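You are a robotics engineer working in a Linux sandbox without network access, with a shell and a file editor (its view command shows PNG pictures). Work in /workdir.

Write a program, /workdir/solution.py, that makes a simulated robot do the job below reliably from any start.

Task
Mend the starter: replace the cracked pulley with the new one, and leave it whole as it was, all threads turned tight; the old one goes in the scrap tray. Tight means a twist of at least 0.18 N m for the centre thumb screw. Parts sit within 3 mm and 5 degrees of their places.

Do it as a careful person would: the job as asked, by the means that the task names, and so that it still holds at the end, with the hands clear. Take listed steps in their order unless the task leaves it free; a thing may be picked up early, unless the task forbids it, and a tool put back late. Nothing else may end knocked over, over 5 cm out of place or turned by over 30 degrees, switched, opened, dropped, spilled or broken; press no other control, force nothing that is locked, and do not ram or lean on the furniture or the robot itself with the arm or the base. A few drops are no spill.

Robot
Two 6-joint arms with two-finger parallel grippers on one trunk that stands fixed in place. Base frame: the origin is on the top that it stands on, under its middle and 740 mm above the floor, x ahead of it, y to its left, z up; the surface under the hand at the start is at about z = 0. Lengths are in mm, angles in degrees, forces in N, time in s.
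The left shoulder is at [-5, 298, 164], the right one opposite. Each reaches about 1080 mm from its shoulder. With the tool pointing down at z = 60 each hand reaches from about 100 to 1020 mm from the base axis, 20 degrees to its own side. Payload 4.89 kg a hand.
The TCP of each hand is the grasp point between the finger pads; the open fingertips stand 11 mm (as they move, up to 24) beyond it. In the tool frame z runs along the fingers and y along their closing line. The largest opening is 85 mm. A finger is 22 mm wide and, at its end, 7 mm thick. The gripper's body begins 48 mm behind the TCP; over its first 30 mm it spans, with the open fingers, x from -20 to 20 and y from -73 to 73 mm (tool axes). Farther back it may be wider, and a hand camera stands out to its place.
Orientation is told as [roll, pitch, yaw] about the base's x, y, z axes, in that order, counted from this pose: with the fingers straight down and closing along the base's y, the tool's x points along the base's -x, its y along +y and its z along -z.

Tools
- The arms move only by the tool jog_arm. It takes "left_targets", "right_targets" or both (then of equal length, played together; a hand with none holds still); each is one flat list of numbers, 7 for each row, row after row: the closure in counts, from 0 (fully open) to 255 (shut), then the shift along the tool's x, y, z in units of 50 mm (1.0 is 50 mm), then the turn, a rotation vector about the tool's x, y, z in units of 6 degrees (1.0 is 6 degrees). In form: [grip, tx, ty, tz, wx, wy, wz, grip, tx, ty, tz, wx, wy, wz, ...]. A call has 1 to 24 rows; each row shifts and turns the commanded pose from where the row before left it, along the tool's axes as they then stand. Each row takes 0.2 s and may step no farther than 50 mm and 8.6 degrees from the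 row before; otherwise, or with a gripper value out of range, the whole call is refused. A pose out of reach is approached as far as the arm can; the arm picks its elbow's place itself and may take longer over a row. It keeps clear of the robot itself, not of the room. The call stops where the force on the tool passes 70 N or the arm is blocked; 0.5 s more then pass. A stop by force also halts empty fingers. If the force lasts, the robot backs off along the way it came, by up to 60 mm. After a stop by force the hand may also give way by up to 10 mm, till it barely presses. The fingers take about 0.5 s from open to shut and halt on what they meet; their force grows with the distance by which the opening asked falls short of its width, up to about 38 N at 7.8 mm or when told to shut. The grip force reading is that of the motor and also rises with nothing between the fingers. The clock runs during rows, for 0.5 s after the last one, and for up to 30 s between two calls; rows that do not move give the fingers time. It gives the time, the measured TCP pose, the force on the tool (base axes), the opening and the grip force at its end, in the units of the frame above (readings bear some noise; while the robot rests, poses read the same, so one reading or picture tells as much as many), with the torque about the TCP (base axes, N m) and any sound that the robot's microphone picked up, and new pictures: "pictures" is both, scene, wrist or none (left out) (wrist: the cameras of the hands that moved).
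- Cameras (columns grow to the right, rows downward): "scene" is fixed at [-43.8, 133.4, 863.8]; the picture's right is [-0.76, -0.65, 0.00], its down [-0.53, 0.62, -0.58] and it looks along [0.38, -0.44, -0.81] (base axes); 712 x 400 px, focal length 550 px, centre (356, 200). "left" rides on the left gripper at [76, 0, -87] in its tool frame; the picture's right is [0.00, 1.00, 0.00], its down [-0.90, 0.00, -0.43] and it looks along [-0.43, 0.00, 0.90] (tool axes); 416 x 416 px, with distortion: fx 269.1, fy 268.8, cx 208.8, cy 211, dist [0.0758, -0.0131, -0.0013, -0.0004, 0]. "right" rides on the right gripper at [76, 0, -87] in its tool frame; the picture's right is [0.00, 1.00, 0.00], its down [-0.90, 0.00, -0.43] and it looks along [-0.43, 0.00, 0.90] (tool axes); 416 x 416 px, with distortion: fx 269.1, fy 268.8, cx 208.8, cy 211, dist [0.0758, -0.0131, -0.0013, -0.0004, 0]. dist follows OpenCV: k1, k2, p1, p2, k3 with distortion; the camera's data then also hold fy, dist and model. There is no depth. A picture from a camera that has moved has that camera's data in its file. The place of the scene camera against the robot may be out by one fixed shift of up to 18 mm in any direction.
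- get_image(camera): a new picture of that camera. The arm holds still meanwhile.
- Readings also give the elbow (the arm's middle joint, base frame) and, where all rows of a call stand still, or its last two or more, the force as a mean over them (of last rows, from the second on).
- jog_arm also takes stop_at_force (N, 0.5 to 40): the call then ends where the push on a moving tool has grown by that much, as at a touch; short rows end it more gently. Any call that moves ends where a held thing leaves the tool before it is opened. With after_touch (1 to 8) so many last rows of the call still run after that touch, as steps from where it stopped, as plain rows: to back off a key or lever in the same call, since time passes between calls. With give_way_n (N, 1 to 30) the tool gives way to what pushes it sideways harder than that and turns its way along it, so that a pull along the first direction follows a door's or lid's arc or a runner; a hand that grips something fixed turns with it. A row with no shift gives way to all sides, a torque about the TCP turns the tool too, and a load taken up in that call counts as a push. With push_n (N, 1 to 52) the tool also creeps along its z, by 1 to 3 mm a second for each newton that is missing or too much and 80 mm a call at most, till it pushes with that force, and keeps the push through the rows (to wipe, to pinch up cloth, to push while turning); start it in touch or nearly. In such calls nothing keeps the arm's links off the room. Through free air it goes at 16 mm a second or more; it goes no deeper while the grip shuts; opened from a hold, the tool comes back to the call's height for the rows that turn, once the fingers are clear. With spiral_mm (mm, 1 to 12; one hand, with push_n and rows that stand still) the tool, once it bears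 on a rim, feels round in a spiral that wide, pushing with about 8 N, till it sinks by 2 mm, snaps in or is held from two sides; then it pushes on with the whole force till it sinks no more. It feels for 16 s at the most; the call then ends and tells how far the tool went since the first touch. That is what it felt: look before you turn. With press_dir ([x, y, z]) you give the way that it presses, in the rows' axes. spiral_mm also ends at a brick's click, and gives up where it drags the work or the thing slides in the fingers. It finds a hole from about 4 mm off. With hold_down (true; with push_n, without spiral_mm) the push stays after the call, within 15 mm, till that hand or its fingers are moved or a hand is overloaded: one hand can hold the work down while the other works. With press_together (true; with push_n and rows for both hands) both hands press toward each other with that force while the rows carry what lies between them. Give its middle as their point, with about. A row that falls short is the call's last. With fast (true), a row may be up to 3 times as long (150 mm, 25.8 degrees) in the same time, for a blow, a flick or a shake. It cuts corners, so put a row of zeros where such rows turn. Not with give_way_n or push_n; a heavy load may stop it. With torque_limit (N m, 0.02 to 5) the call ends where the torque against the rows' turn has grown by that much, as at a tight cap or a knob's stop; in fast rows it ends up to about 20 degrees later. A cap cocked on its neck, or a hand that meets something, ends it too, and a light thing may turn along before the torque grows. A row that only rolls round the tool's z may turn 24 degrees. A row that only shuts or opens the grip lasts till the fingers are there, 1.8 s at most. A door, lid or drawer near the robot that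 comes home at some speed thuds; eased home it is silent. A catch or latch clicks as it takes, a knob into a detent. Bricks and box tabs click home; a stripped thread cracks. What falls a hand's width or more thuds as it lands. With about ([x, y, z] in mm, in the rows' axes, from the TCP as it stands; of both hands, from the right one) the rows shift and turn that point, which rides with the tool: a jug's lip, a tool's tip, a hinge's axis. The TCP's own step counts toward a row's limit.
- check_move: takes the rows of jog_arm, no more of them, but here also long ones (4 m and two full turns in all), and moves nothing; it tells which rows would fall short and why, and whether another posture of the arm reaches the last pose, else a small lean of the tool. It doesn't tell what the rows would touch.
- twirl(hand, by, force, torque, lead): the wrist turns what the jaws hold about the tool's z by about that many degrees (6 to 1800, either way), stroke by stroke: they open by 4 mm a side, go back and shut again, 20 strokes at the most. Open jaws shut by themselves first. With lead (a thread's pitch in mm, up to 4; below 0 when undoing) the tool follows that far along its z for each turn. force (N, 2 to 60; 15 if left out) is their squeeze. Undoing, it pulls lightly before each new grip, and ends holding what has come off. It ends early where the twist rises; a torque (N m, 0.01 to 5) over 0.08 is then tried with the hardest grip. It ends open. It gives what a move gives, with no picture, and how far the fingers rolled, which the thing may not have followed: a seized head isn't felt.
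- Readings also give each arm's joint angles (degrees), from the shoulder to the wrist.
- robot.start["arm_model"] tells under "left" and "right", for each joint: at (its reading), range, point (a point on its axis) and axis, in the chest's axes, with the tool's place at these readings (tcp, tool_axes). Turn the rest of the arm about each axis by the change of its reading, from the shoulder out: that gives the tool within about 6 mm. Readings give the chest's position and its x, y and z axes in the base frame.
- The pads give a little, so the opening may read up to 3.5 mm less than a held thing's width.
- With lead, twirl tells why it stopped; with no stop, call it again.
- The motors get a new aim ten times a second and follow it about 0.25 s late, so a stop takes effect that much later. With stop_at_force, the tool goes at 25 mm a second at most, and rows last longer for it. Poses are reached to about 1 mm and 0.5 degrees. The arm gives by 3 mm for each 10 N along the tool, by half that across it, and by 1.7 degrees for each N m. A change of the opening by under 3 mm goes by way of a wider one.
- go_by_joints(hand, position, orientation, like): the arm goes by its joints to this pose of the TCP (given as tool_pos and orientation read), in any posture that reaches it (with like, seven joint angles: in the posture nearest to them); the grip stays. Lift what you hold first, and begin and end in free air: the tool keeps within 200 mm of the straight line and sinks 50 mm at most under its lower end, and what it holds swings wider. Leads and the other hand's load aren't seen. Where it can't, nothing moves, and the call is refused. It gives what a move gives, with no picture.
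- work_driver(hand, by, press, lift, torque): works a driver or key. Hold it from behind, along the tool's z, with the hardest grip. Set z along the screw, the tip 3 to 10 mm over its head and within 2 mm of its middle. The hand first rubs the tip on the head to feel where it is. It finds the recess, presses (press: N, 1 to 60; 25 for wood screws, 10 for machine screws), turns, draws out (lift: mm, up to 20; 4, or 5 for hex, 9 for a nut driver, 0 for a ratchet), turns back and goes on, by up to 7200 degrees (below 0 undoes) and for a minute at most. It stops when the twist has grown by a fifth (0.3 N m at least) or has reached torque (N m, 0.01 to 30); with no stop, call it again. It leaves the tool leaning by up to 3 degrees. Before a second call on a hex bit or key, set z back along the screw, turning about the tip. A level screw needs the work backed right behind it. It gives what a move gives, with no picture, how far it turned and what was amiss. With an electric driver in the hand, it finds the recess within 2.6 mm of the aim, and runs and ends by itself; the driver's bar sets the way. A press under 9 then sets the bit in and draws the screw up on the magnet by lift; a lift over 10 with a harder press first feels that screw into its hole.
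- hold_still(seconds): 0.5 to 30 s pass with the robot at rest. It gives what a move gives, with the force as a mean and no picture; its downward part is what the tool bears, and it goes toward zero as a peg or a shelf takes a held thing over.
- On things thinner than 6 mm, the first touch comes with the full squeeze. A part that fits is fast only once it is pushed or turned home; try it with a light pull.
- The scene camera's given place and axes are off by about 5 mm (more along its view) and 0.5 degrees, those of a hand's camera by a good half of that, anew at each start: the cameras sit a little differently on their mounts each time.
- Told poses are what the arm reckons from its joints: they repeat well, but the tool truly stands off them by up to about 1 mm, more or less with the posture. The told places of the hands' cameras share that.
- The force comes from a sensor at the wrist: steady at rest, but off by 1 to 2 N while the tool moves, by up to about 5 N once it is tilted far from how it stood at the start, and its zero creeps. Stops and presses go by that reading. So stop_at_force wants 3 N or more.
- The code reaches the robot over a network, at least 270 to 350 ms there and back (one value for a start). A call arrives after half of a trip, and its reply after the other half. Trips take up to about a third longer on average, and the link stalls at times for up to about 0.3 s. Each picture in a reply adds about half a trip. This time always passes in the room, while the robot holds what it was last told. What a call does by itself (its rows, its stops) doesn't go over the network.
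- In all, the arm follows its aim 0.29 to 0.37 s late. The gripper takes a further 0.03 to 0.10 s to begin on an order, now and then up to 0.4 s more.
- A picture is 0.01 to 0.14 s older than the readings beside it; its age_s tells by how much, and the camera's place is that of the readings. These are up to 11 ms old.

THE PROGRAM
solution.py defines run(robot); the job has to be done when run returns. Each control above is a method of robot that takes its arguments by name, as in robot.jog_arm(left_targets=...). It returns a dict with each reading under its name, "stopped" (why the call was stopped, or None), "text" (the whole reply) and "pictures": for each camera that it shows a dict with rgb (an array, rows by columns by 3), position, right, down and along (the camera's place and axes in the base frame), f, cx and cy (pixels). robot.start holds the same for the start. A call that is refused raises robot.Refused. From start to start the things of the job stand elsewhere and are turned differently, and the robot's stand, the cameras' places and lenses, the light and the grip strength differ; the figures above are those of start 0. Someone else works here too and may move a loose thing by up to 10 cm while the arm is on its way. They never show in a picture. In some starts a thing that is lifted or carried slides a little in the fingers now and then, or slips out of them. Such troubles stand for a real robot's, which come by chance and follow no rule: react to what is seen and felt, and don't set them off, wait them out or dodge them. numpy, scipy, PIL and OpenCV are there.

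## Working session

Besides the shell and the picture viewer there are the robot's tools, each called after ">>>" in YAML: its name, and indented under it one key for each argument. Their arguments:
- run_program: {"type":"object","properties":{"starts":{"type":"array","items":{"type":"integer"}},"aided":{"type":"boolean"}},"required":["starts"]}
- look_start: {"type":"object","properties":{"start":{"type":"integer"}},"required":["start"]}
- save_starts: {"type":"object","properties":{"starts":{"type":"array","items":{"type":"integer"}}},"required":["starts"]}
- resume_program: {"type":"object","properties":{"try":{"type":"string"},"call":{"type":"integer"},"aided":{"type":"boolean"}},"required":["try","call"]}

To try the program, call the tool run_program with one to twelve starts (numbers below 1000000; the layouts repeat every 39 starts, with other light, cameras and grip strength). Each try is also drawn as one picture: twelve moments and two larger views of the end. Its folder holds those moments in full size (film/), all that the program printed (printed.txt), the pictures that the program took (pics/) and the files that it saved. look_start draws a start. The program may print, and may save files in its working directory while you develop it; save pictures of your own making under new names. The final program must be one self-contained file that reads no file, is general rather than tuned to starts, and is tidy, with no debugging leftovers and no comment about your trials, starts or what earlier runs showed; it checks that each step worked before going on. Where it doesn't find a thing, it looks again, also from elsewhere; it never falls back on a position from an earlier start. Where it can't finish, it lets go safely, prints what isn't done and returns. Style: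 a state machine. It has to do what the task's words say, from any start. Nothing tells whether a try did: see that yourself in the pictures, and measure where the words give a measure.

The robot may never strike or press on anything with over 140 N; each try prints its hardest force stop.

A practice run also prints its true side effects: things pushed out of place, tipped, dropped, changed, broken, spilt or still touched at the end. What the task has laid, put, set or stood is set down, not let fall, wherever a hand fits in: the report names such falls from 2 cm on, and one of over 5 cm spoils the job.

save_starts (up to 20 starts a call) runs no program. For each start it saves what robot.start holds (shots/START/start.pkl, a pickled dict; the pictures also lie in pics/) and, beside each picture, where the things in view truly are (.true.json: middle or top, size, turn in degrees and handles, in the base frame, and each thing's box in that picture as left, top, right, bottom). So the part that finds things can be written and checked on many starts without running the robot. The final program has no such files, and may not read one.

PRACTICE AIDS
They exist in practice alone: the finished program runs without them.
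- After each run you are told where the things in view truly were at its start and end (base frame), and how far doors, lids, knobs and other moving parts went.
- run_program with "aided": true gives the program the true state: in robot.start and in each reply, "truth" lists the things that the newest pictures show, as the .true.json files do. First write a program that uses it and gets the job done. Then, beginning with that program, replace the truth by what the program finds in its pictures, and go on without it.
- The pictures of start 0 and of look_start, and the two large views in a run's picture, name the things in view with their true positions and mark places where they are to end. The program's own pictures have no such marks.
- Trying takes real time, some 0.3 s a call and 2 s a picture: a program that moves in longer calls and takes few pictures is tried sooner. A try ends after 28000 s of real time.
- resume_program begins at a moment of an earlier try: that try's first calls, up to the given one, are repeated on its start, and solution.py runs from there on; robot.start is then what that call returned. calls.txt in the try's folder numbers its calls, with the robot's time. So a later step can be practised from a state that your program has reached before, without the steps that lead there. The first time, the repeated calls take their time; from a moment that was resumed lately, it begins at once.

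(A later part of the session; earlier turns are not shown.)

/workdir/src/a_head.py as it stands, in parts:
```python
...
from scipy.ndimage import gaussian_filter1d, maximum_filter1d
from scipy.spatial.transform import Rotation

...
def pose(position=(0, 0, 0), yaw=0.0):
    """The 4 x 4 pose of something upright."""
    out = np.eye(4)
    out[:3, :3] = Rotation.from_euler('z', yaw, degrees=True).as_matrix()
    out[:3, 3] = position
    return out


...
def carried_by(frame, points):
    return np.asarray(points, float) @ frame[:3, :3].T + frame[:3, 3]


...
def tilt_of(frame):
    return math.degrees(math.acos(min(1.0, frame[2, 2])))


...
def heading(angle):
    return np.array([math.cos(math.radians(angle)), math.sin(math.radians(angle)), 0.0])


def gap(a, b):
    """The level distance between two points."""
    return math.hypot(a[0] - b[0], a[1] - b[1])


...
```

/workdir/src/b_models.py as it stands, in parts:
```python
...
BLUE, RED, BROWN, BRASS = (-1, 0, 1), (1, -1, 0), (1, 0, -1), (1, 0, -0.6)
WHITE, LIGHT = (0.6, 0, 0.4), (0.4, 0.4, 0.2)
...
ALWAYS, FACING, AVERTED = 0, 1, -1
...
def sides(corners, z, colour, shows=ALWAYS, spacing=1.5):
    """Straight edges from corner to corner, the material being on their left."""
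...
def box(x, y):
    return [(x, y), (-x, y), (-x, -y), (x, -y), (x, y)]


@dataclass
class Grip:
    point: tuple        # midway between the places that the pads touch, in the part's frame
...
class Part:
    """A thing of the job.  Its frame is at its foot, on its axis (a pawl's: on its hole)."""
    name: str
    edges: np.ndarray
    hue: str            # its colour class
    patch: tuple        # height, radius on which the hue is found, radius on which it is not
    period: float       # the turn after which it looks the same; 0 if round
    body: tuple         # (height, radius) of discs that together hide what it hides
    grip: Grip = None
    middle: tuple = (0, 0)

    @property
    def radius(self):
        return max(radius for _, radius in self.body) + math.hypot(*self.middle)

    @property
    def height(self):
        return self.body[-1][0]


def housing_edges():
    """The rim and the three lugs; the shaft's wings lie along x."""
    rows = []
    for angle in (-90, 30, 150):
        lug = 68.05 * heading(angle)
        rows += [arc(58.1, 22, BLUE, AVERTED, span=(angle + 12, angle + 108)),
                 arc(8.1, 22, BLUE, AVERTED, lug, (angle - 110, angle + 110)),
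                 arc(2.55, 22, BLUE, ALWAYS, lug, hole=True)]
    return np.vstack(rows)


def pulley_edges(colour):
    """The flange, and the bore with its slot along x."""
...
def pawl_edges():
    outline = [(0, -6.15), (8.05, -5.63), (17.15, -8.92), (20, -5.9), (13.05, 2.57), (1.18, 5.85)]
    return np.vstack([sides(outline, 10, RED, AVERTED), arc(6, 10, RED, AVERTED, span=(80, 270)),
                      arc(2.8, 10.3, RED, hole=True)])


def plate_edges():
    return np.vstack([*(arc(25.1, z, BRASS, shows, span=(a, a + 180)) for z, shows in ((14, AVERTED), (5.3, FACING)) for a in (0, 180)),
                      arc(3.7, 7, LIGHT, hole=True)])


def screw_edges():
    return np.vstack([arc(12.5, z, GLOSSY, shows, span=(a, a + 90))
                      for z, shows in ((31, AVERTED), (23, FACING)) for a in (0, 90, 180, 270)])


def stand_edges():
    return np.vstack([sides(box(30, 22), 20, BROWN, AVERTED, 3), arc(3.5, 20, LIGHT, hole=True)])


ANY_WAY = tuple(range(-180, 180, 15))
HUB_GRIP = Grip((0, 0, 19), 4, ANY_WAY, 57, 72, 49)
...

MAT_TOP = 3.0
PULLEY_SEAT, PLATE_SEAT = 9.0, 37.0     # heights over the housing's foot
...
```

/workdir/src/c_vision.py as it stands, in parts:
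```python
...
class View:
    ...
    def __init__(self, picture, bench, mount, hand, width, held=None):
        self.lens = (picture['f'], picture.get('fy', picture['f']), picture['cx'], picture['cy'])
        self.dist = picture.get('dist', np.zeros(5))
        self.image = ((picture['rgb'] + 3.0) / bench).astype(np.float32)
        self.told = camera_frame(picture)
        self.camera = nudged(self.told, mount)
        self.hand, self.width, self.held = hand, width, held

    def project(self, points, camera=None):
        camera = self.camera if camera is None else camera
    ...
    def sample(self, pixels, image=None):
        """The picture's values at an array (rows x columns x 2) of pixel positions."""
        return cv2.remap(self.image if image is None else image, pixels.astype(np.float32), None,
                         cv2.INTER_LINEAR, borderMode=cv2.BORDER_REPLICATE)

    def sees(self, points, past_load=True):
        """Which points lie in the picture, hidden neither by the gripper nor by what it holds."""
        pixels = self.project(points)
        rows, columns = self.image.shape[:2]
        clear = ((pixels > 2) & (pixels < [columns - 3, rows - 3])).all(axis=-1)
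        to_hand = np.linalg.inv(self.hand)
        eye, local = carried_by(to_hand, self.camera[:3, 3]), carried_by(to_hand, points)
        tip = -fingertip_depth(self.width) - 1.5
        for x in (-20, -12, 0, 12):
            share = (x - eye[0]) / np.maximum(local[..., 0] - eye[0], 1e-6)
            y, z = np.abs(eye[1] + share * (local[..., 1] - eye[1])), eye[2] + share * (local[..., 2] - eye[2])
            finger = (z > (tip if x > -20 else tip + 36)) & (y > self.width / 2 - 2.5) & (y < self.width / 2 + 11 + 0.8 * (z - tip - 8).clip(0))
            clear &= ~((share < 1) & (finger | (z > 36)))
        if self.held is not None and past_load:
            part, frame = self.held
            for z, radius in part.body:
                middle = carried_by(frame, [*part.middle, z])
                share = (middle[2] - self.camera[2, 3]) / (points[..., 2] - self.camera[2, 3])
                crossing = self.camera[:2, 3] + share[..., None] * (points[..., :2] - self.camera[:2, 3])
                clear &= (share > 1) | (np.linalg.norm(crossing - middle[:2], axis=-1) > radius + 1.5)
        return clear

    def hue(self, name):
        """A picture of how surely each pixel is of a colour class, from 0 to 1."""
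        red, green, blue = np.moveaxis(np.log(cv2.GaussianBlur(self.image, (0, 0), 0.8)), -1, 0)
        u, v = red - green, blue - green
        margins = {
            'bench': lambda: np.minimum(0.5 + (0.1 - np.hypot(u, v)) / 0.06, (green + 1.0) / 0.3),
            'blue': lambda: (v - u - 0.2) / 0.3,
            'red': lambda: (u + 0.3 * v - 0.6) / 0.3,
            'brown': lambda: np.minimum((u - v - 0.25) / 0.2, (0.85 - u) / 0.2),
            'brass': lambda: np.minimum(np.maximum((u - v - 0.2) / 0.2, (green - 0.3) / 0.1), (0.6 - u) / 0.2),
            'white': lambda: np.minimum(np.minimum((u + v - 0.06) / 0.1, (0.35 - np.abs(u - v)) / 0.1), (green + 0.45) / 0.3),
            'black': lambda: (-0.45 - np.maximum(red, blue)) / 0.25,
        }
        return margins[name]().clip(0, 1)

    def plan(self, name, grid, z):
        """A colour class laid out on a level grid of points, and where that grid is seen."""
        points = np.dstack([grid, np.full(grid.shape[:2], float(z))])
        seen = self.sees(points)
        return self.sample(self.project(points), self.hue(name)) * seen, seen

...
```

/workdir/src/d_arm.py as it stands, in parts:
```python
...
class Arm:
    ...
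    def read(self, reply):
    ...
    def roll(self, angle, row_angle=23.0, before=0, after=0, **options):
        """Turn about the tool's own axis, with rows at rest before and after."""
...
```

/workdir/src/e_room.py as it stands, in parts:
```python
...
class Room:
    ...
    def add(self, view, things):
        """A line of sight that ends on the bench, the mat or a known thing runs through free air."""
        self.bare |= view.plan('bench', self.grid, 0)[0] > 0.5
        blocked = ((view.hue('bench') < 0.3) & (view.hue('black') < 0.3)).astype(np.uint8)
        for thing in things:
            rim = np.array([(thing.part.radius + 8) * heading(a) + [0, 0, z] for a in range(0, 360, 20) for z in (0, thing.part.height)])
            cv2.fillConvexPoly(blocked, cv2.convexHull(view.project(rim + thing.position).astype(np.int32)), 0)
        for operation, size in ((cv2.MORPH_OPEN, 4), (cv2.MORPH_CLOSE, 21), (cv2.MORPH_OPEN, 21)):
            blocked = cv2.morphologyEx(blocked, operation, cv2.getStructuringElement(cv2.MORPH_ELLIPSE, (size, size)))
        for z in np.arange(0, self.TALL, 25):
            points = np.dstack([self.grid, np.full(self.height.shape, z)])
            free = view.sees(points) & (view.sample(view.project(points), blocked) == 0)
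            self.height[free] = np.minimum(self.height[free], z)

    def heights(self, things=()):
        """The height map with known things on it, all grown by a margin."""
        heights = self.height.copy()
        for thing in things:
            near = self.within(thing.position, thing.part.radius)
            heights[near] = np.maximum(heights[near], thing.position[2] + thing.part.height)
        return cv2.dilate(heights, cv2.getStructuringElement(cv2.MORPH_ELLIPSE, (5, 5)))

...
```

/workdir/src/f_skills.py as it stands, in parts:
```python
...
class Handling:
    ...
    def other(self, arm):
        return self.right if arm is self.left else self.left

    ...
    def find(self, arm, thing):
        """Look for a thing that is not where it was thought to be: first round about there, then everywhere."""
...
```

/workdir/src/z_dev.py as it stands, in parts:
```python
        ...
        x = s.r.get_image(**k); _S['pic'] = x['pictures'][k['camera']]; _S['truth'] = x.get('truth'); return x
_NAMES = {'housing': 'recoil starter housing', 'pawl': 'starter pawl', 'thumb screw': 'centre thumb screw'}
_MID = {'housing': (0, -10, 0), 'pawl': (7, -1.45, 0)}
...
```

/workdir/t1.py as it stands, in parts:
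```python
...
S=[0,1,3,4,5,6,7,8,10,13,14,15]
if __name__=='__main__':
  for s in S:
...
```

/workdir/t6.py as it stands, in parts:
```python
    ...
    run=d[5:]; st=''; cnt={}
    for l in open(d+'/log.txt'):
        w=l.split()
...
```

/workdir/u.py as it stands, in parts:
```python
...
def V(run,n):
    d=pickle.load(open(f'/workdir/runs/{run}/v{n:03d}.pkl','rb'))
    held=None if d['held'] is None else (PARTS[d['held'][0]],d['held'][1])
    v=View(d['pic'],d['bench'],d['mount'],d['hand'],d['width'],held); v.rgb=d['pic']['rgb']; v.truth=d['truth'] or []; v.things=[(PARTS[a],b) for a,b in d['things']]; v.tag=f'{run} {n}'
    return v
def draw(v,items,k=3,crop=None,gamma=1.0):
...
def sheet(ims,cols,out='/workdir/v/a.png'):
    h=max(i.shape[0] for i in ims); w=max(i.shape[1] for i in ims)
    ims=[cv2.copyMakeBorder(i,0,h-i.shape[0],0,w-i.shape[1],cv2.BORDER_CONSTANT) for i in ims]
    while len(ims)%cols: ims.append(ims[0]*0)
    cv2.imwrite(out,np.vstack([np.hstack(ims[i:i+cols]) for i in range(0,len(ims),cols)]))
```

```bash
cd /workdir && cat > cases.py <<'E'
from u import *
import re,ast
def cases(run='022'):
    out=[]
    for d in sorted(glob.glob(f'/workdir/runs/{run}_start*'),key=lambda d:int(d.split('start')[-1])):
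        for l in open(d+'/log.txt'):
            if 'CASE' in l:
                w=l.split(); t=ast.literal_eval(l[l.find('{'):]) if '{' in l else None
                out.append(dict(run=d.split('/')[-1],name=w[2].replace('_',' '),first=int(w[3]),last=int(w[4]),was=np.array(w[5:8],float),t=t))
    return out
E
python - <<'E'
from cases import *
ims=[]
for c in cases():
    if c['name']=='thumb screw' and c['t']['foot_top_z'][0]<40:
        for n in range(c['last']-2,c['last']+1):
            v=V(c['run'],n); ims.append(draw(v,[],2.2,(c['t']['centre'],55)))
sheet(ims,6)
E
```

```text
(no output)
```

View /workdir/v/a.png

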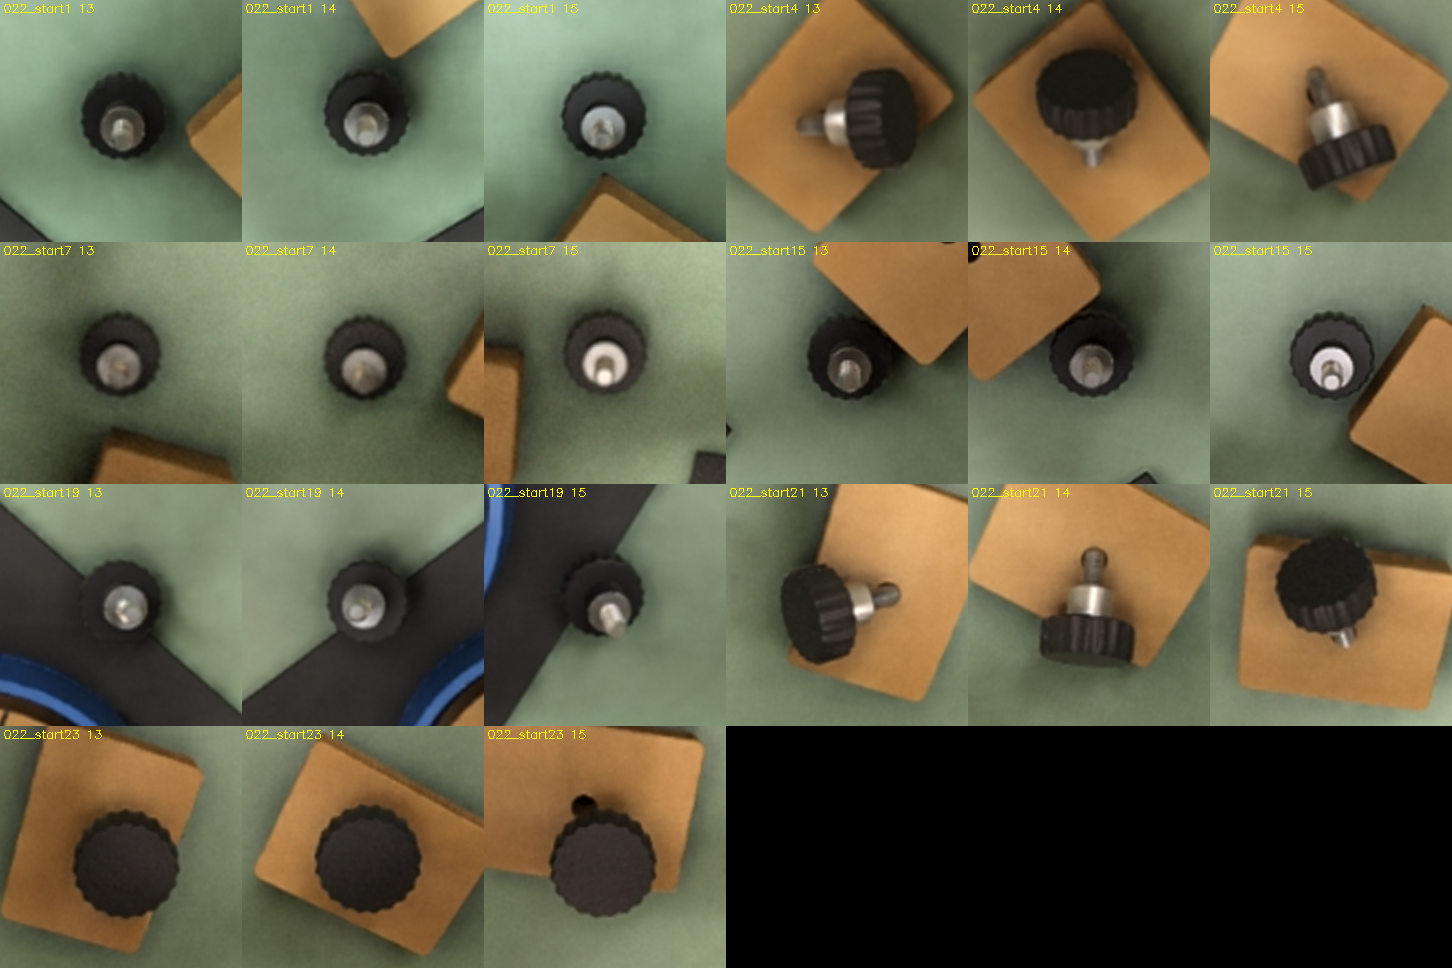

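```bash
cd /workdir && python - <<'E'
from cases import *
ims=[]
for c in cases():
    if c['name']=='pawl':
        for n in range(c['last']-2,c['last']):
            v=V(c['run'],n); ims.append(draw(v,[],2.2,(c['t']['centre'],50)))
sheet(ims,6)
ims=[]
for c in cases():
    if c['name'] not in('pawl','thumb screw') and c['t']['tilt']>0:
        for n in range(c['last']-2,c['last']+1):
            v=V(c['run'],n); ims.append(draw(v,[],0.75))
sheet(ims,6,'v/b.png')
E
```

```text
(no output)
```

View /workdir/v/a.png

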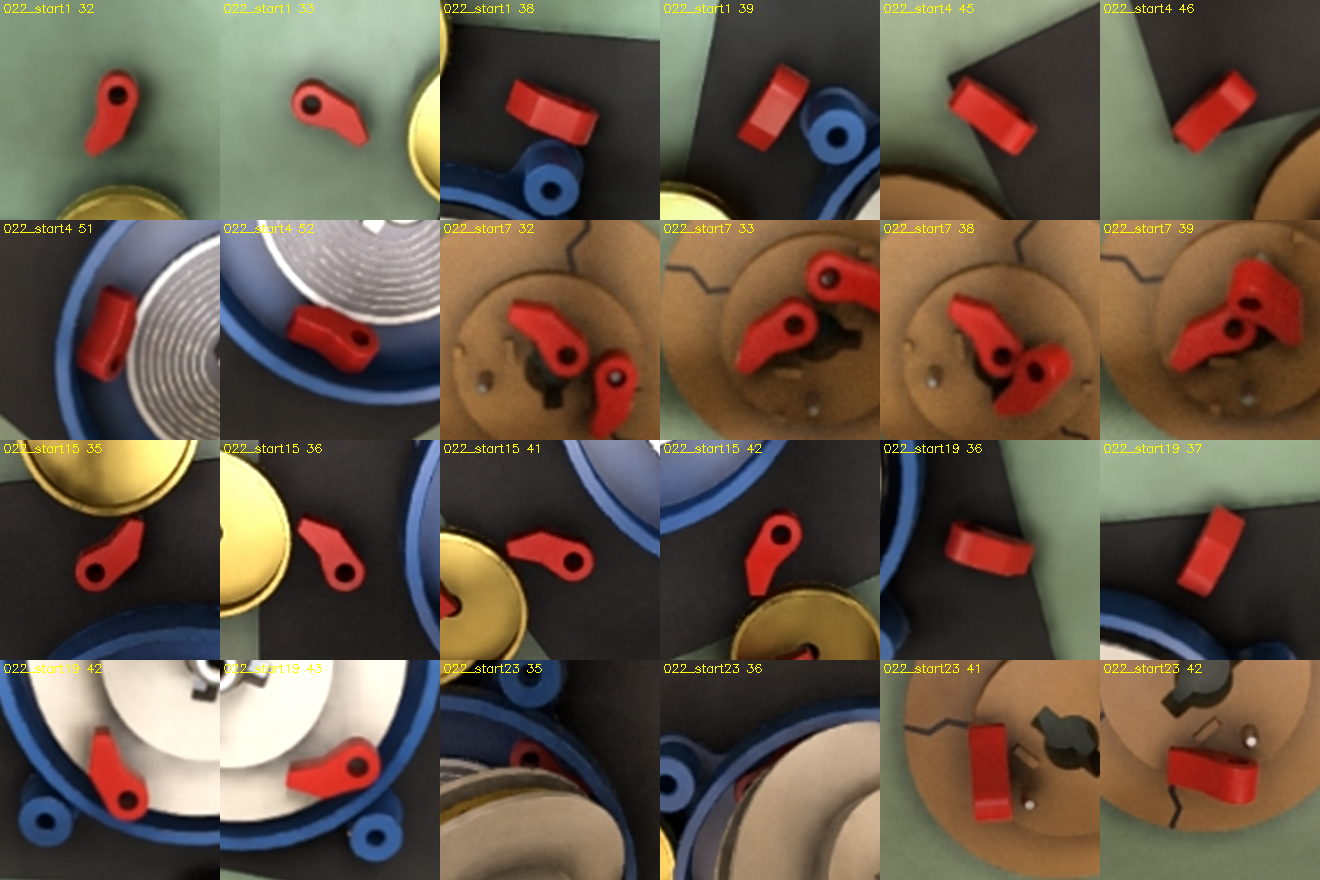

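View /workdir/v/b.png

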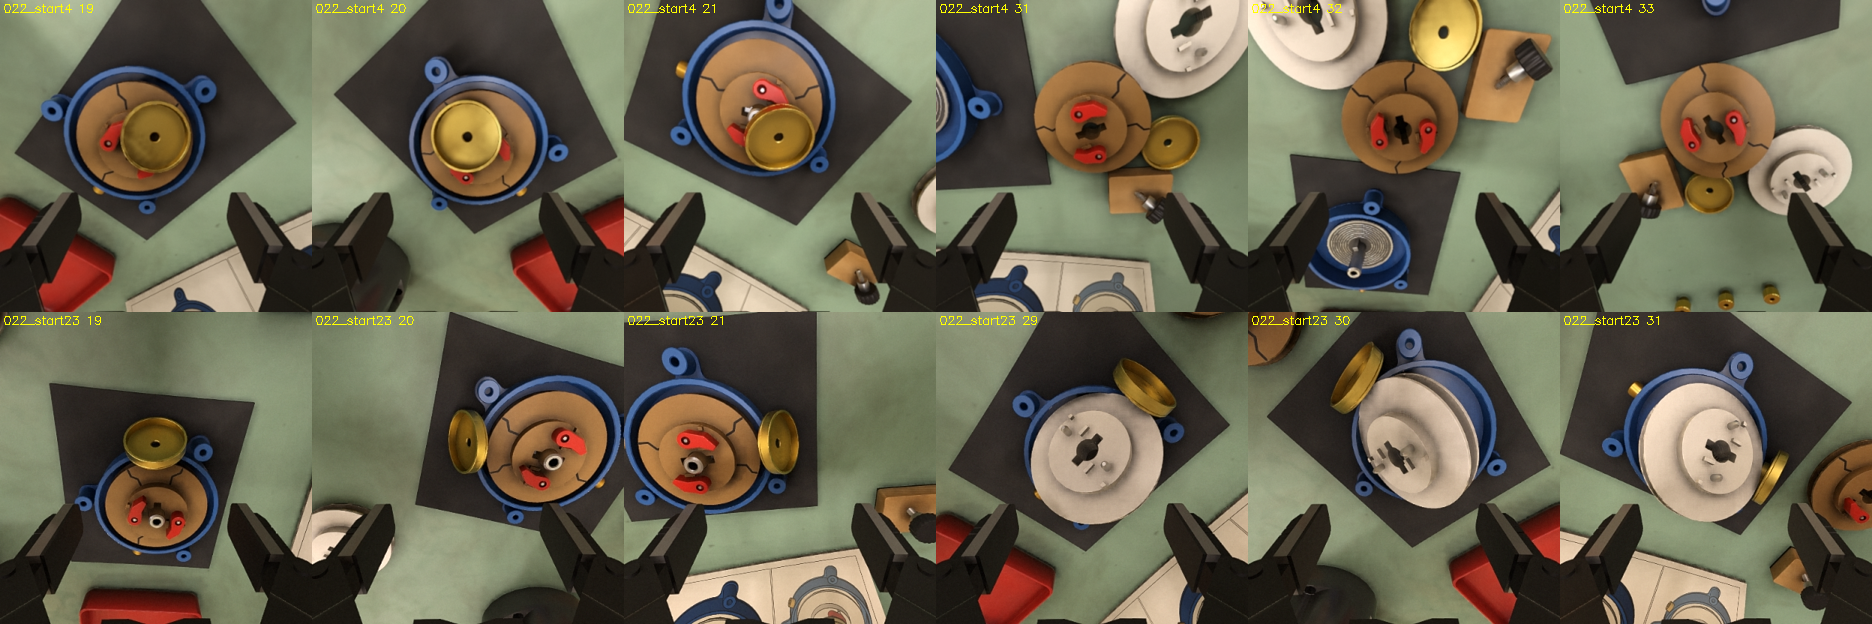

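```bash
cd /workdir && python - <<'E'
from cases import *
def uv(v):
    r,g,b=np.moveaxis(np.log(cv2.GaussianBlur(v.image,(0,0),0.8)),-1,0); return r-g,b-g,g
ims=[]
for run,n in (('022_start4',19),('022_start4',32),('022_start23',30),('022_start1',13),('022_start15',41),('022_start7',19)):
    v=V(run,n); u,w,g=uv(v)
    row=[v.rgb[:,:,::-1]]+[cv2.cvtColor((255*a.clip(0,1)).astype(np.uint8),cv2.COLOR_GRAY2BGR) for a in (v.hue('brass'),v.hue('brown'),v.hue('white'),v.hue('black'),(u+0.2)/1.0,(-w+0.2)/1.5)]
    ims+=[cv2.resize(i,None,fx=.6,fy=.6) for i in row]
sheet(ims,7)
# colour statistics per thing from believed frames
import collections
S=collections.defaultdict(list)
for d in sorted(glob.glob('runs/021_start*')):
    run=d.split('/')[-1]
    for f in sorted(glob.glob(d+'/v*.pkl'))[9::2]:
        v=V(run,int(f[-7:-4])); u,w,g=uv(v); im=np.dstack([u,w,g])
        for p,fr in v.things:
            if v.held and v.held[0] is p: continue
            if p.name in('friction plate','cracked pulley','screw stand','new pulley') and not (p.name=='friction plate' and fr[2,3]>20 and 0):
                h,r,_=p.patch
                pts=carried_by(fr,[r*heading(a)+[0,0,h] for a in range(0,360,20)]); ok=v.sees(pts)
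                if ok.sum()>10: S[p.name]+=list(v.sample(v.project(pts)[None],im)[0,ok])
for k,a in S.items():
    a=np.array(a); print(k,len(a)); 
    for nm,x in (('u',a[:,0]),('v',a[:,1]),('g',a[:,2]),('u+v',a[:,0]+a[:,1]),('u+.5v',a[:,0]+.5*a[:,1])): print('  ',nm,np.percentile(x,[3,10,30,50,70,90,97]))
E
```

```text
cracked pulley 3461
   u [0.28 0.32 0.36 0.38 0.4  0.44 0.5 ]
   v [-0.42 -0.35 -0.27 -0.19 -0.13 -0.05 -0.01]
   g [-0.96 -0.66 -0.4  -0.27 -0.19 -0.06  0.04]
   u+v [0.05 0.08 0.14 0.19 0.23 0.27 0.29]
   u+.5v [0.23 0.25 0.27 0.28 0.29 0.31 0.32]
friction plate 1241
   u [0.04 0.12 0.27 0.33 0.39 0.43 0.46]
   v [-1.13 -0.95 -0.79 -0.61 -0.44  0.05  0.18]
   g [-1.84 -1.53 -1.06 -0.65 -0.14  0.32  0.53]
   u+v [-0.69 -0.52 -0.4  -0.29 -0.2   0.21  0.3 ]
   u+.5v [-0.12 -0.06 -0.02  0.01  0.03  0.21  0.26]
screw stand 1360
   u [0.18 0.2  0.33 0.37 0.39 0.42 0.46]
   v [-0.41 -0.35 -0.26 -0.23 -0.17  0.09  0.14]
   g [-1.65 -1.09 -0.78 -0.49 -0.26  0.03  0.18]
   u+v [0.03 0.06 0.12 0.14 0.17 0.3  0.33]
   u+.5v [0.2  0.22 0.25 0.26 0.26 0.27 0.29]
new pulley 1125
   u [0.06 0.12 0.18 0.19 0.21 0.24 0.42]
   v [-0.82 -0.03  0.03  0.06  0.1   0.14  0.19]
   g [-1.57 -0.51 -0.24  0.03  0.2   0.32  0.35]
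   u+v [-0.41  0.14  0.23  0.25  0.27  0.29  0.31]
   u+.5v [-0.03  0.14  0.21  0.22  0.23  0.24  0.25]
```

View /workdir/v/a.png

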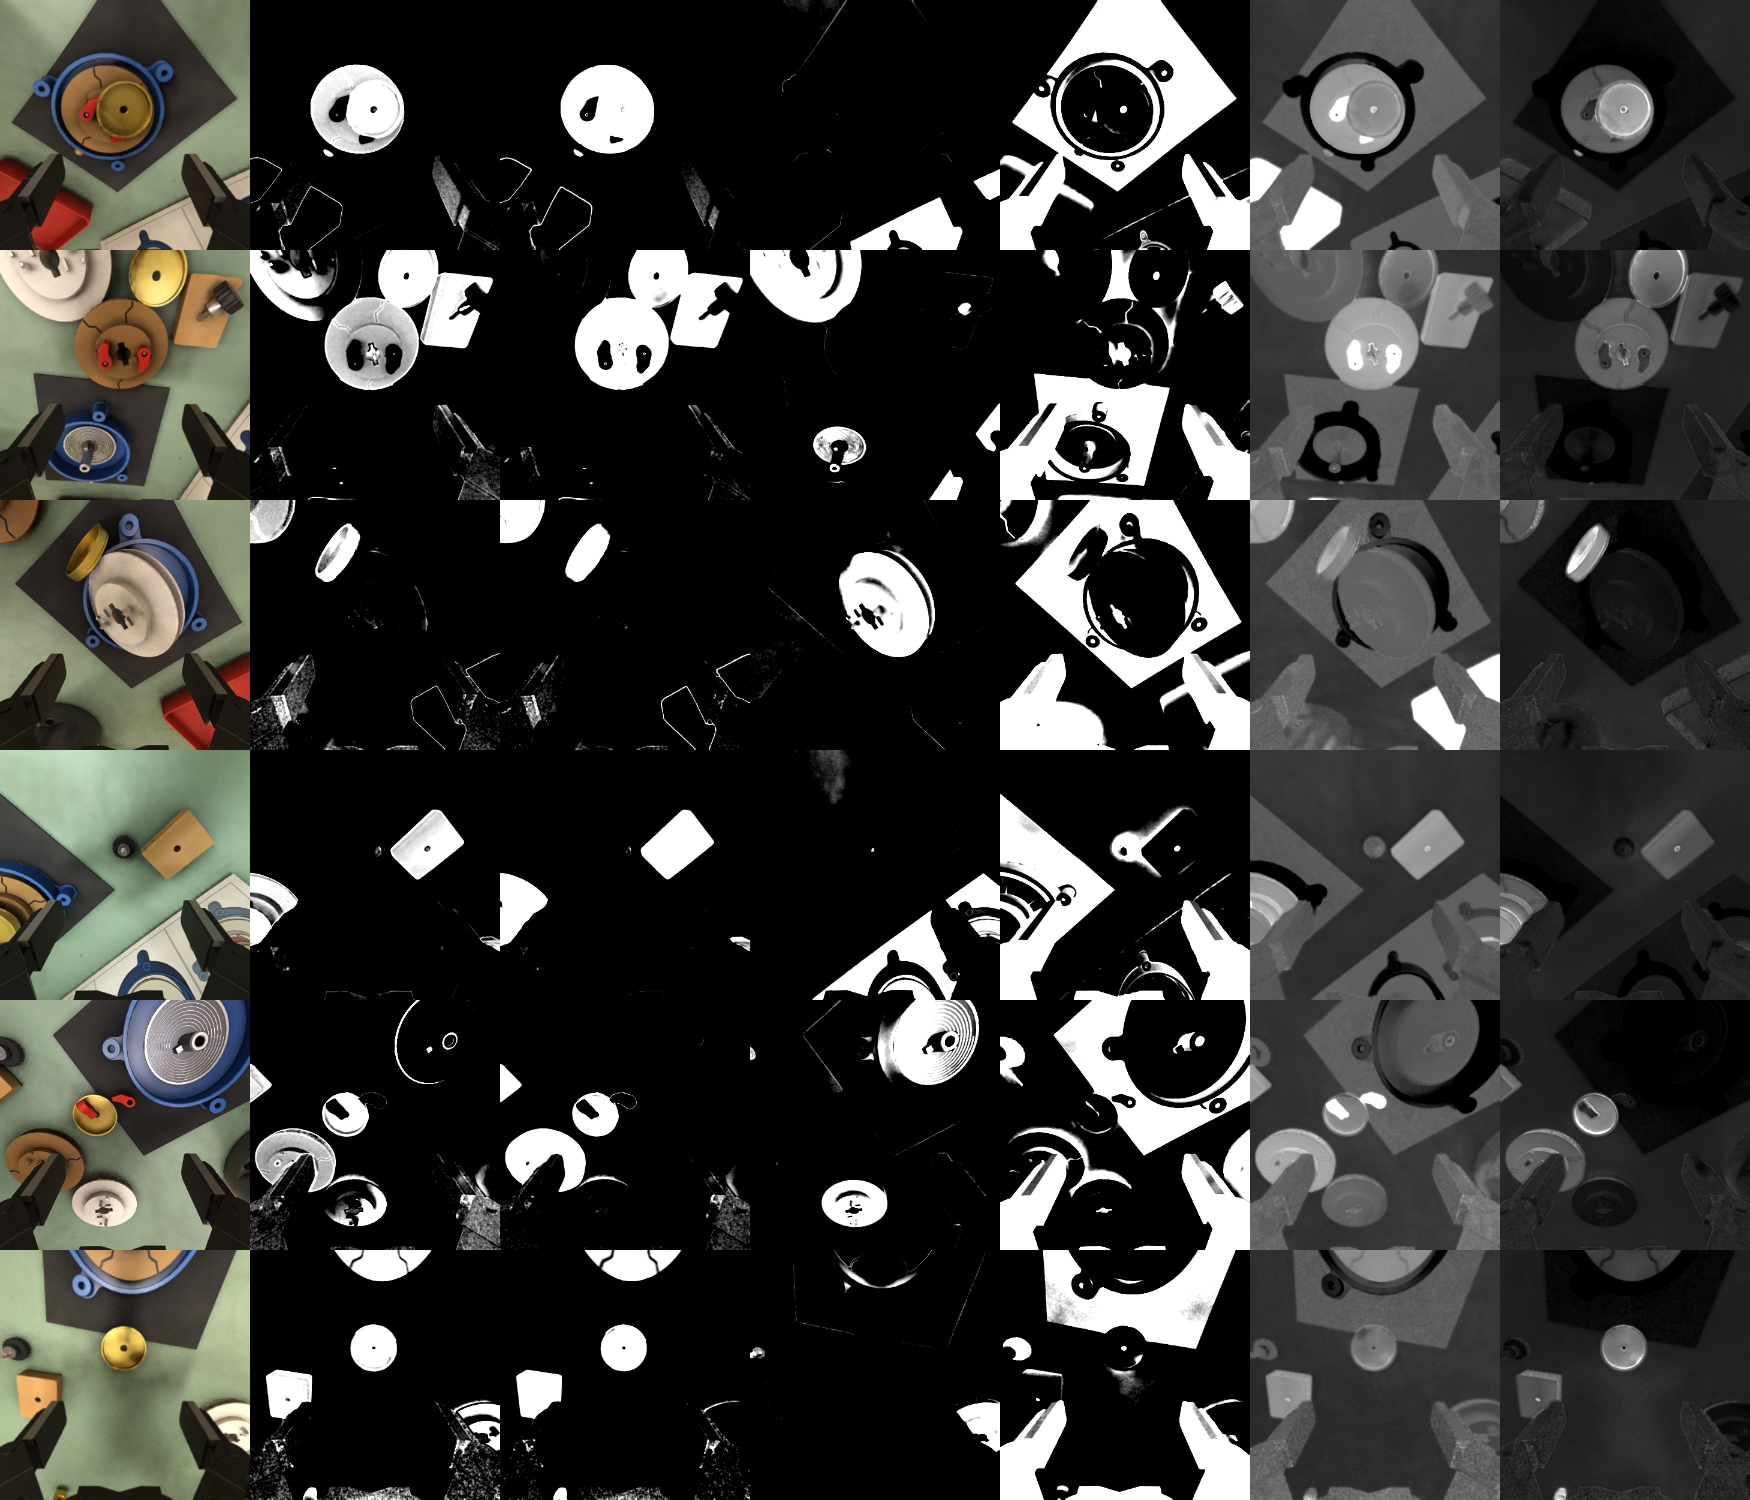

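```bash
cd /workdir && cp -r src src_022 && python - <<'E'
import re
def sub(f,a,b,n=1):
    s=open(f).read(); assert s.count(a)>=1,(f,a); open(f,'w').write(s.replace(a,b) if n==0 else s.replace(a,b,n))
f='src/a_head.py'
sub(f,"from scipy.spatial.transform","from scipy.spatial import ConvexHull\nfrom scipy.spatial.transform")
sub(f,"math.acos(min(1.0, frame[2, 2]))","math.acos(np.clip(frame[2, 2], -1, 1))")
f='src/b_models.py'
sub(f,'''@dataclass
class Grip:''','''class Solid:
    """A convex piece of a part, between two heights.  One with a colour class helps to find the part after a fall."""

    def __init__(self, outline, bottom, top, hue=None):
        self.corners = np.array([(x, y, z) for z in (bottom, top) for x, y in outline], float)
        self.planes = np.unique(ConvexHull(self.corners).equations.round(6), axis=0)
        self.hue = hue

    def distance(self, points):
        """About how far each point lies outside; below 0 inside."""
        return (points @ self.planes[:, :3].T + self.planes[:, 3]).max(axis=1)


def circle(radius, centre=(0, 0)):
    return [radius * heading(angle)[:2] + centre[:2] for angle in range(0, 360, 15)]


@dataclass
class Grip:''')
s=open(f).read()
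a=s.index("    body: tuple"); b=s.index("def housing_edges")
s=s[:a]+'''    solids: tuple
    grip: Grip = None
    rests: tuple = (0, 180)     # the tilts at which it lies still on a flat surface

    def __post_init__(self):
        self.corners = np.vstack([solid.corners for solid in self.solids])
        self.radius = np.linalg.norm(self.corners[:, :2], axis=1).max()
        self.height = self.corners[:, 2].max()


LUG_ANGLES = (-90, 30, 150)
PAWL_OUTLINE = [(0, -6.15), (8.05, -5.63), (17.15, -8.92), (20, -5.9), (13.05, 2.57), (1.18, 5.85)]


'''+s[b:]
s=s.replace("for angle in (-90, 30, 150):","for angle in LUG_ANGLES:")
s=s.replace('''    outline = [(0, -6.15), (8.05, -5.63), (17.15, -8.92), (20, -5.9), (13.05, 2.57), (1.18, 5.85)]
    return np.vstack([sides(outline,''','''    return np.vstack([sides(PAWL_OUTLINE,''')
a=s.index("ANY_WAY ="); b=s.index("MAT_TOP =")
s=s[:a]+'''def pulley(name, colour, hue):
    solids = (Solid(circle(48), 0, 13, hue), Solid(circle(28.5), 13, 22), *(Solid(circle(2.8, (0, y)), 22, 32) for y in (19, -19)))
    return Part(name, pulley_edges(colour), hue, (13, 40, 62), 180, solids, Grip((0, 0, 19), 4, ANY_WAY, 57, 72, 49))


ANY_WAY = tuple(range(-180, 180, 15))

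HOUSING = Part('housing', housing_edges(), 'blue', (22, 56, 85), 120,
               (Solid(circle(58), 0, 22), Solid(circle(7), 22, 42), *(Solid(circle(8, 68 * heading(a)), 0, 22) for a in LUG_ANGLES)))
NEW_PULLEY = pulley('new pulley', WHITE, 'white')
OLD_PULLEY = pulley('cracked pulley', BROWN, 'brown')
PAWL = Part('pawl', pawl_edges(), 'red', (8, 3, 19), 360, (Solid(PAWL_OUTLINE + circle(6)[7:18], 0, 10, 'red'),),
            Grip((7, -2, 6.2), 4, (-106, 74), 26.5, 38, 21.5), (0, 90, 180))
PLATE = Part('friction plate', plate_edges(), 'brass', (12, 19, 36), 0, (Solid(circle(25), 5.3, 14, 'brass'), Solid(circle(7), 0, 5.3)),
             Grip((0, 0, 9.7), 4.5, ANY_WAY, 50, 64, 43))
SCREW = Part('thumb screw', screw_edges(), 'black', (27, 7, 24), 0,
             (Solid(circle(12.8), 23, 31, 'black'), Solid(circle(6), 12, 23, 'steel'), Solid(circle(3), 0, 12, 'steel')),
             Grip((0, 0, 27), 10.8, ANY_WAY, 26, 36, 19), (0, 66.5, 90, 180))
STAND = Part('screw stand', stand_edges(), 'brown', (20, 15, 50), 180, (Solid(box(30, 22), 0, 20),))
TRAY = Part('scrap tray', np.vstack([sides(box(75, 75), 28, RED, AVERTED, 8), sides(box(75, 75), 0, RED, FACING, 8)]), 'red', (16, 62, 120), 90,
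            tuple(Solid(np.add(box(x, y), (s * (75 - x), s * (75 - y))), 0, 28) for x, y in ((75, 1.5), (1.5, 75)) for s in (1, -1)))

'''+s[b:]
open(f,'w').write(s)
f='src/c_vision.py'
s=open(f).read()
s=s.replace('''        self.hand, self.width, self.held = hand, width, held
''','''        self.hand, self.width, self.held = hand, width, held
        self.behind_load = self.silhouette([] if held is None else [held])
''')
a=s.index("        if self.held is not None and past_load:"); b=s.index("    def hue(")
s=s[:a]+'''        if past_load:
            column, row = np.moveaxis(pixels.clip(0, [columns - 1, rows - 1]).astype(int), -1, 0)
            clear &= self.behind_load[row, column] == 0
        return clear

    def silhouette(self, placed):
        """A mask of the pixels that some parts, each at its pose, take up, with a margin."""
        mask = np.zeros(self.image.shape[:2], np.uint8)
        for part, frame in placed:
            for solid in part.solids:
                cv2.fillConvexPoly(mask, cv2.convexHull(self.project(carried_by(frame, solid.corners)).astype(np.int32)), 1)
        return cv2.dilate(mask, cv2.getStructuringElement(cv2.MORPH_ELLIPSE, (7, 7)))

'''+s[b:]
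a=s.index("        u, v = red - green"); b=s.index("    def plan(")
s=s[:a]+'''        u, v = red - green, blue - green
        warm, rosy, light = u - v, u + 0.5 * v, np.maximum(red, blue)
        margins = {
            'bench': lambda: [0.5 + (0.1 - np.hypot(u, v)) / 0.06, (green + 1.0) / 0.3],
            'blue': lambda: [(-warm - 0.2) / 0.3],
            'red': lambda: [(u + 0.3 * v - 0.6) / 0.3],
            'brown': lambda: [(warm - 0.25) / 0.2, (0.85 - u) / 0.2, (rosy - 0.12) / 0.08],
            'brass': lambda: [np.maximum((warm - 0.2) / 0.2, (green - 0.3) / 0.1), (0.2 - rosy) / 0.08],
            'white': lambda: [(u + v - 0.06) / 0.1, (0.35 - np.abs(warm)) / 0.1, (green + 0.45) / 0.3],
            'steel': lambda: [(rosy - 0.04) / 0.08, (0.4 - np.abs(warm)) / 0.15, (light + 0.9) / 0.4],
            'black': lambda: [(rosy - 0.06) / 0.08, (0.45 - np.abs(warm)) / 0.15, (-0.45 - light) / 0.25],
            'dark': lambda: [(-0.45 - light) / 0.25],
        }
        return np.min(margins[name](), axis=0).clip(0, 1)

'''+s[b:]
s=s.rstrip('\n')+'''


def outline_contrast(view, hue, corners, offset):
    """For each of many poses of a convex solid: how much more of a hue lies just inside its outline than just outside."""
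    pixels = view.project(corners)
    ends = np.take_along_axis(pixels, (pixels @ np.transpose(circle(1))).argmax(axis=1)[..., None], axis=1)
    along = np.roll(ends, -1, axis=1) - ends
    length = np.linalg.norm(along, axis=2)
    out = along[..., ::-1] * [offset, -offset] / (length[..., None] + 1e-6)
    contrast = sum(view.sample(ends + share * along - out, hue) - view.sample(ends + share * along + out, hue) for share in (0.25, 0.75))
    return (contrast * length).sum(axis=1) / (2 * length.sum(axis=1))


def tumbled(views, part, centre, half, others):
    """The pose of a part that may lie any way up within `half` of a centre, and how well it fits, from 0 to 1.

    Many guesses climb toward the best match of its outlines.  `others` are known parts with their poses.
    """
    solids = [solid for solid in part.solids if solid.hue]
    middle = np.vstack([solid.corners for solid in solids]).mean(axis=0)
    size = np.ptp(solids[0].corners[:, 1]) / 2
    hues = [{solid.hue: view.hue(solid.hue) * (1 - view.silhouette([(other, frame) for other, frame in others if other.hue == solid.hue]))
             for solid in solids} for view in views]
    scales = [view.lens[0] / np.linalg.norm(view.camera[:3, 3] - [*centre[:2], 15]) for view in views]
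    random = np.random.default_rng(0)
    places = random.uniform([centre[0] - half, centre[1] - half, 4], [centre[0] + half, centre[1] + half, 65], (1000, 300, 3))
    votes = 0
    for view, maps, scale in zip(views, hues, scales):
        blobs = sum(cv2.GaussianBlur(hue, (0, 0), 0.4 * size * scale) - cv2.GaussianBlur(hue, (0, 0), 1.5 * size * scale) for hue in maps.values())
        votes = votes + np.sqrt(view.sample(view.project(places), blobs).clip(0)) * view.sees(places)
    places = places.reshape(-1, 3)[np.argsort(-votes.ravel())[:1500]][None]
    turns = Rotation.random(places.shape[1], random_state=0).as_matrix()[None]
    for spread, keep in zip(np.geomspace(1, 0.03, 24), np.geomspace(120, 12, 24).astype(int)):
        offset = max(0.7, 0.45 * size * spread)
        scores = 0.01 * turns[..., 2, 2] + ((turns[..., 2, :] @ (part.corners - middle).T).min(axis=2) + places[..., 2] + 1.5).clip(None, 0) / 20
        for solid in solids:
            corners = ((solid.corners - middle) @ np.swapaxes(turns, 2, 3) + places[:, :, None]).reshape(-1, len(solid.corners), 3)
            for view, maps, scale in zip(views, hues, scales):
                blurred = cv2.GaussianBlur(maps[solid.hue], (0, 0), 0.5 * offset * scale)
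                scores += outline_contrast(view, blurred, corners, offset * scale).reshape(scores.shape) / len(views) / len(solids)
        best = np.argsort(-scores.max(axis=0))[:keep]
        best = (scores.argmax(axis=0)[best], best)
        steps = random.normal(size=(12, keep, 6)) * random.uniform(0, spread, (12, keep, 2)).repeat(3, axis=2) * ([0.5 * size] * 3 + [0.6] * 3)
        steps[0] = 0
        places = places[best] + steps[..., :3]
        turns = Rotation.from_rotvec(steps[..., 3:].reshape(-1, 3)).as_matrix().reshape(12, keep, 3, 3) @ turns[best]
    frame = pose(places[0, 0] - turns[0, 0] @ middle)
    frame[:3, :3] = turns[0, 0]
    return frame, scores.max()


'''
open(f,'w').write(s)
sub('src/e_room.py',"view.hue('black')","view.hue('dark')")
E
cat > tt.py <<'E'
from cases import *
from multiprocessing import Pool
MID={'pawl':(7,-1.45,5),'thumb screw':(0,0,15.5),'friction plate':(0,0,7),'new pulley':(0,0,16),'cracked pulley':(0,0,16)}
TN={'pawl':'starter pawl','thumb screw':'centre thumb screw'}
def outl(v,part,fr,k,h):
    im=cv2.resize(v.rgb[:,:,::-1],None,fx=k,fy=k,interpolation=cv2.INTER_CUBIC)
    for s in part.solids:
        p=(v.project(carried_by(fr,s.corners))+.5)*k-.5
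        cv2.polylines(im,[cv2.convexHull(p.astype(np.int32))],True,(255,255,0),1)
    cv2.polylines(im,[((v.project(carried_by(fr,part.solids[0].corners[len(part.solids[0].corners)//2:]))+.5)*k).astype(np.int32)],False,(0,255,255),1)
    c=v.project(carried_by(fr,MID[part.name])); im=cv2.copyMakeBorder(im,600,600,600,600,cv2.BORDER_CONSTANT); x,y=(np.clip(c,0,416)*k+600).astype(int)
    im=im[y-h:y+h,x-h:x+h].copy(); cv2.putText(im,v.tag[4:],(3,12),0,0.4,(0,255,255),1); return im
def one(c):
    part=PARTS[c['name']]; t=c['t']; out=''
    for rng,half,ctr in ((range(c['first'],c['first']+2),170,c['was']),(range(c['last']-2,c['last']+1),25,np.array(t['centre'])+[4,-5,0])):
        vs=[V(c['run'],n) for n in rng]
        others=[(p,f) for p,f in vs[0].things if p is not part and p.name!='pawl']
        if part is PAWL:
            others=[(p,f) for p,f in vs[0].things if p is PAWL and 15<f[2,3]<40 and abs(f[2,3]-round(f[2,3]))<.01 and gap(carried_by(f,MID['pawl']),t['centre'])>9 and f[2,3] in(22,34)]
        t0=time.time(); fr,q=tumbled(vs,part,ctr,half,others)
        out+=' | q%.2f err %-22s tilt %3.0f %.1fs'%(q,np.round(carried_by(fr,MID[part.name])-t['centre'],1),tilt_of(fr),time.time()-t0)
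    k={'pawl':2.5,'thumb screw':2.2,'friction plate':1.5}.get(part.name,0.9)
    return '%-12s %-15s T%3d'%(c['run'],c['name'],t['tilt'])+out,[outl(v,part,fr,k,90) for v in vs]
if __name__=='__main__':
    cv2.setNumThreads(1)
    cs=sorted([c for c in cases() if c['t'] and any(a in c['name'] for a in sys.argv[1:])],key=lambda c:c['name'])
    R=Pool().map(one,cs); print('\n'.join(r[0] for r in R)); sheet(sum([r[1] for r in R],[]),9)
E
nproc; OMP_NUM_THREADS=1 python tt.py screw pawl
```

```text
2
022_start1   pawl            T  0 | q0.35 err [ 5.8 -9.  29.9]       tilt 103 0.3s | q0.66 err [ 0.9 -0.9  0.5]       tilt   8 0.5s
022_start1   pawl            T 90 | q0.68 err [ 0.1 -0.1  2.4]       tilt 103 0.3s | q0.70 err [-0.   0.2  3.2]       tilt  75 0.4s
022_start4   pawl            T 90 | q0.76 err [-67.5  60.   17.6]    tilt   5 0.3s | q0.67 err [-1.4 -0.1  2. ]       tilt  58 0.4s
022_start4   pawl            T124 | q0.60 err [-1.6  0.7 10.3]       tilt  62 0.3s | q0.74 err [-1.3  0.2  1.7]       tilt 121 0.4s
022_start7   pawl            T180 | q0.48 err [0.4 0.6 4.3]          tilt 144 0.3s | q0.64 err [0.2 0.8 1.4]          tilt 173 0.4s
022_start7   pawl            T180 | q0.64 err [-10.   15.4   4.7]    tilt  21 0.3s | q0.62 err [-10.2  15.6   4.6]    tilt  36 0.4s
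022_start15  pawl            T180 | q0.69 err [ 0.5 -0.9  3.4]       tilt 157 0.3s | q0.69 err [ 0.5 -1.2  1.2]       tilt 168 0.4s
022_start15  pawl            T180 | q0.66 err [ 0.  -1.1 -2.6]       tilt 164 0.3s | q0.65 err [ 0.4 -0.9  2.6]       tilt 153 0.4s
022_start19  pawl            T 90 | q0.67 err [-1.5  1.  -1.6]       tilt 130 0.3s | q0.71 err [-1.3  1.4  0.8]       tilt  72 0.4s
022_start19  pawl            T  0 | q0.51 err [ 41.1 -80.8 -16.8]    tilt  64 0.2s | q0.58 err [0.  1.4 0.4]          tilt  11 0.4s
022_start23  pawl            T180 | q0.37 err [  39.7 -147.3    7.9] tilt 121 0.3s | q0.26 err [-1.4 -0.5 -0.9]       tilt  80 0.4s
022_start23  pawl            T 90 | q0.68 err [ 0.5 -0.4  7. ]       tilt  90 0.3s | q0.77 err [-0.7 -0.1 -0.2]       tilt  86 0.4s
022_start1   thumb screw     T180 | q0.14 err [-4.   0.3  2.8]       tilt  20 0.8s | q0.36 err [ 1.1 -0.7  0.3]       tilt 174 1.2s
022_start4   thumb screw     T 64 | q0.33 err [-0.7 -0.6 -5.7]       tilt  65 0.8s | q0.33 err [-0.4 -0.9 -0.6]       tilt  62 1.1s
022_start7   thumb screw     T180 | q0.16 err [-178.8 -111.3   15.3] tilt  94 0.8s | q0.34 err [0.5 0.2 2. ]          tilt 173 1.1s
022_start13  thumb screw     T  0 | q0.18 err [-11.6  -6.9 -22.3]    tilt  29 0.8s | q0.16 err [-3.   3.3  0.7]       tilt  25 1.1s
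022_start14  thumb screw     T  0 | q0.18 err [ -6.1 -11.  -14.8]    tilt  46 0.8s | q0.16 err [-3.9 -1.1  0.7]       tilt  21 1.2s
022_start15  thumb screw     T180 | q0.22 err [ 0.7  0.1 -0.2]       tilt 178 0.8s | q0.39 err [0.6 0.6 1.2]          tilt 177 1.1s
022_start18  thumb screw     T  0 | q0.20 err [ -1.5  -8.8 -22. ]    tilt   5 0.7s | q0.17 err [-2.5  3.2  0.4]       tilt  22 1.0s
022_start19  thumb screw     T167 | q0.14 err [ 74.9 -17.5  -6.1]    tilt  78 0.7s | q0.33 err [0.  0.8 2.5]          tilt 163 1.1s
022_start21  thumb screw     T 58 | q0.28 err [-0.2 -0.5 -8.3]       tilt  54 0.8s | q0.26 err [-1.1 -0.3 -3. ]       tilt  58 1.1s
022_start23  thumb screw     T  0 | q0.22 err [-8.5  3.7 -1.8]       tilt  44 0.7s | q0.17 err [-1.5 -4.2 -1.4]       tilt  29 1.1s
```

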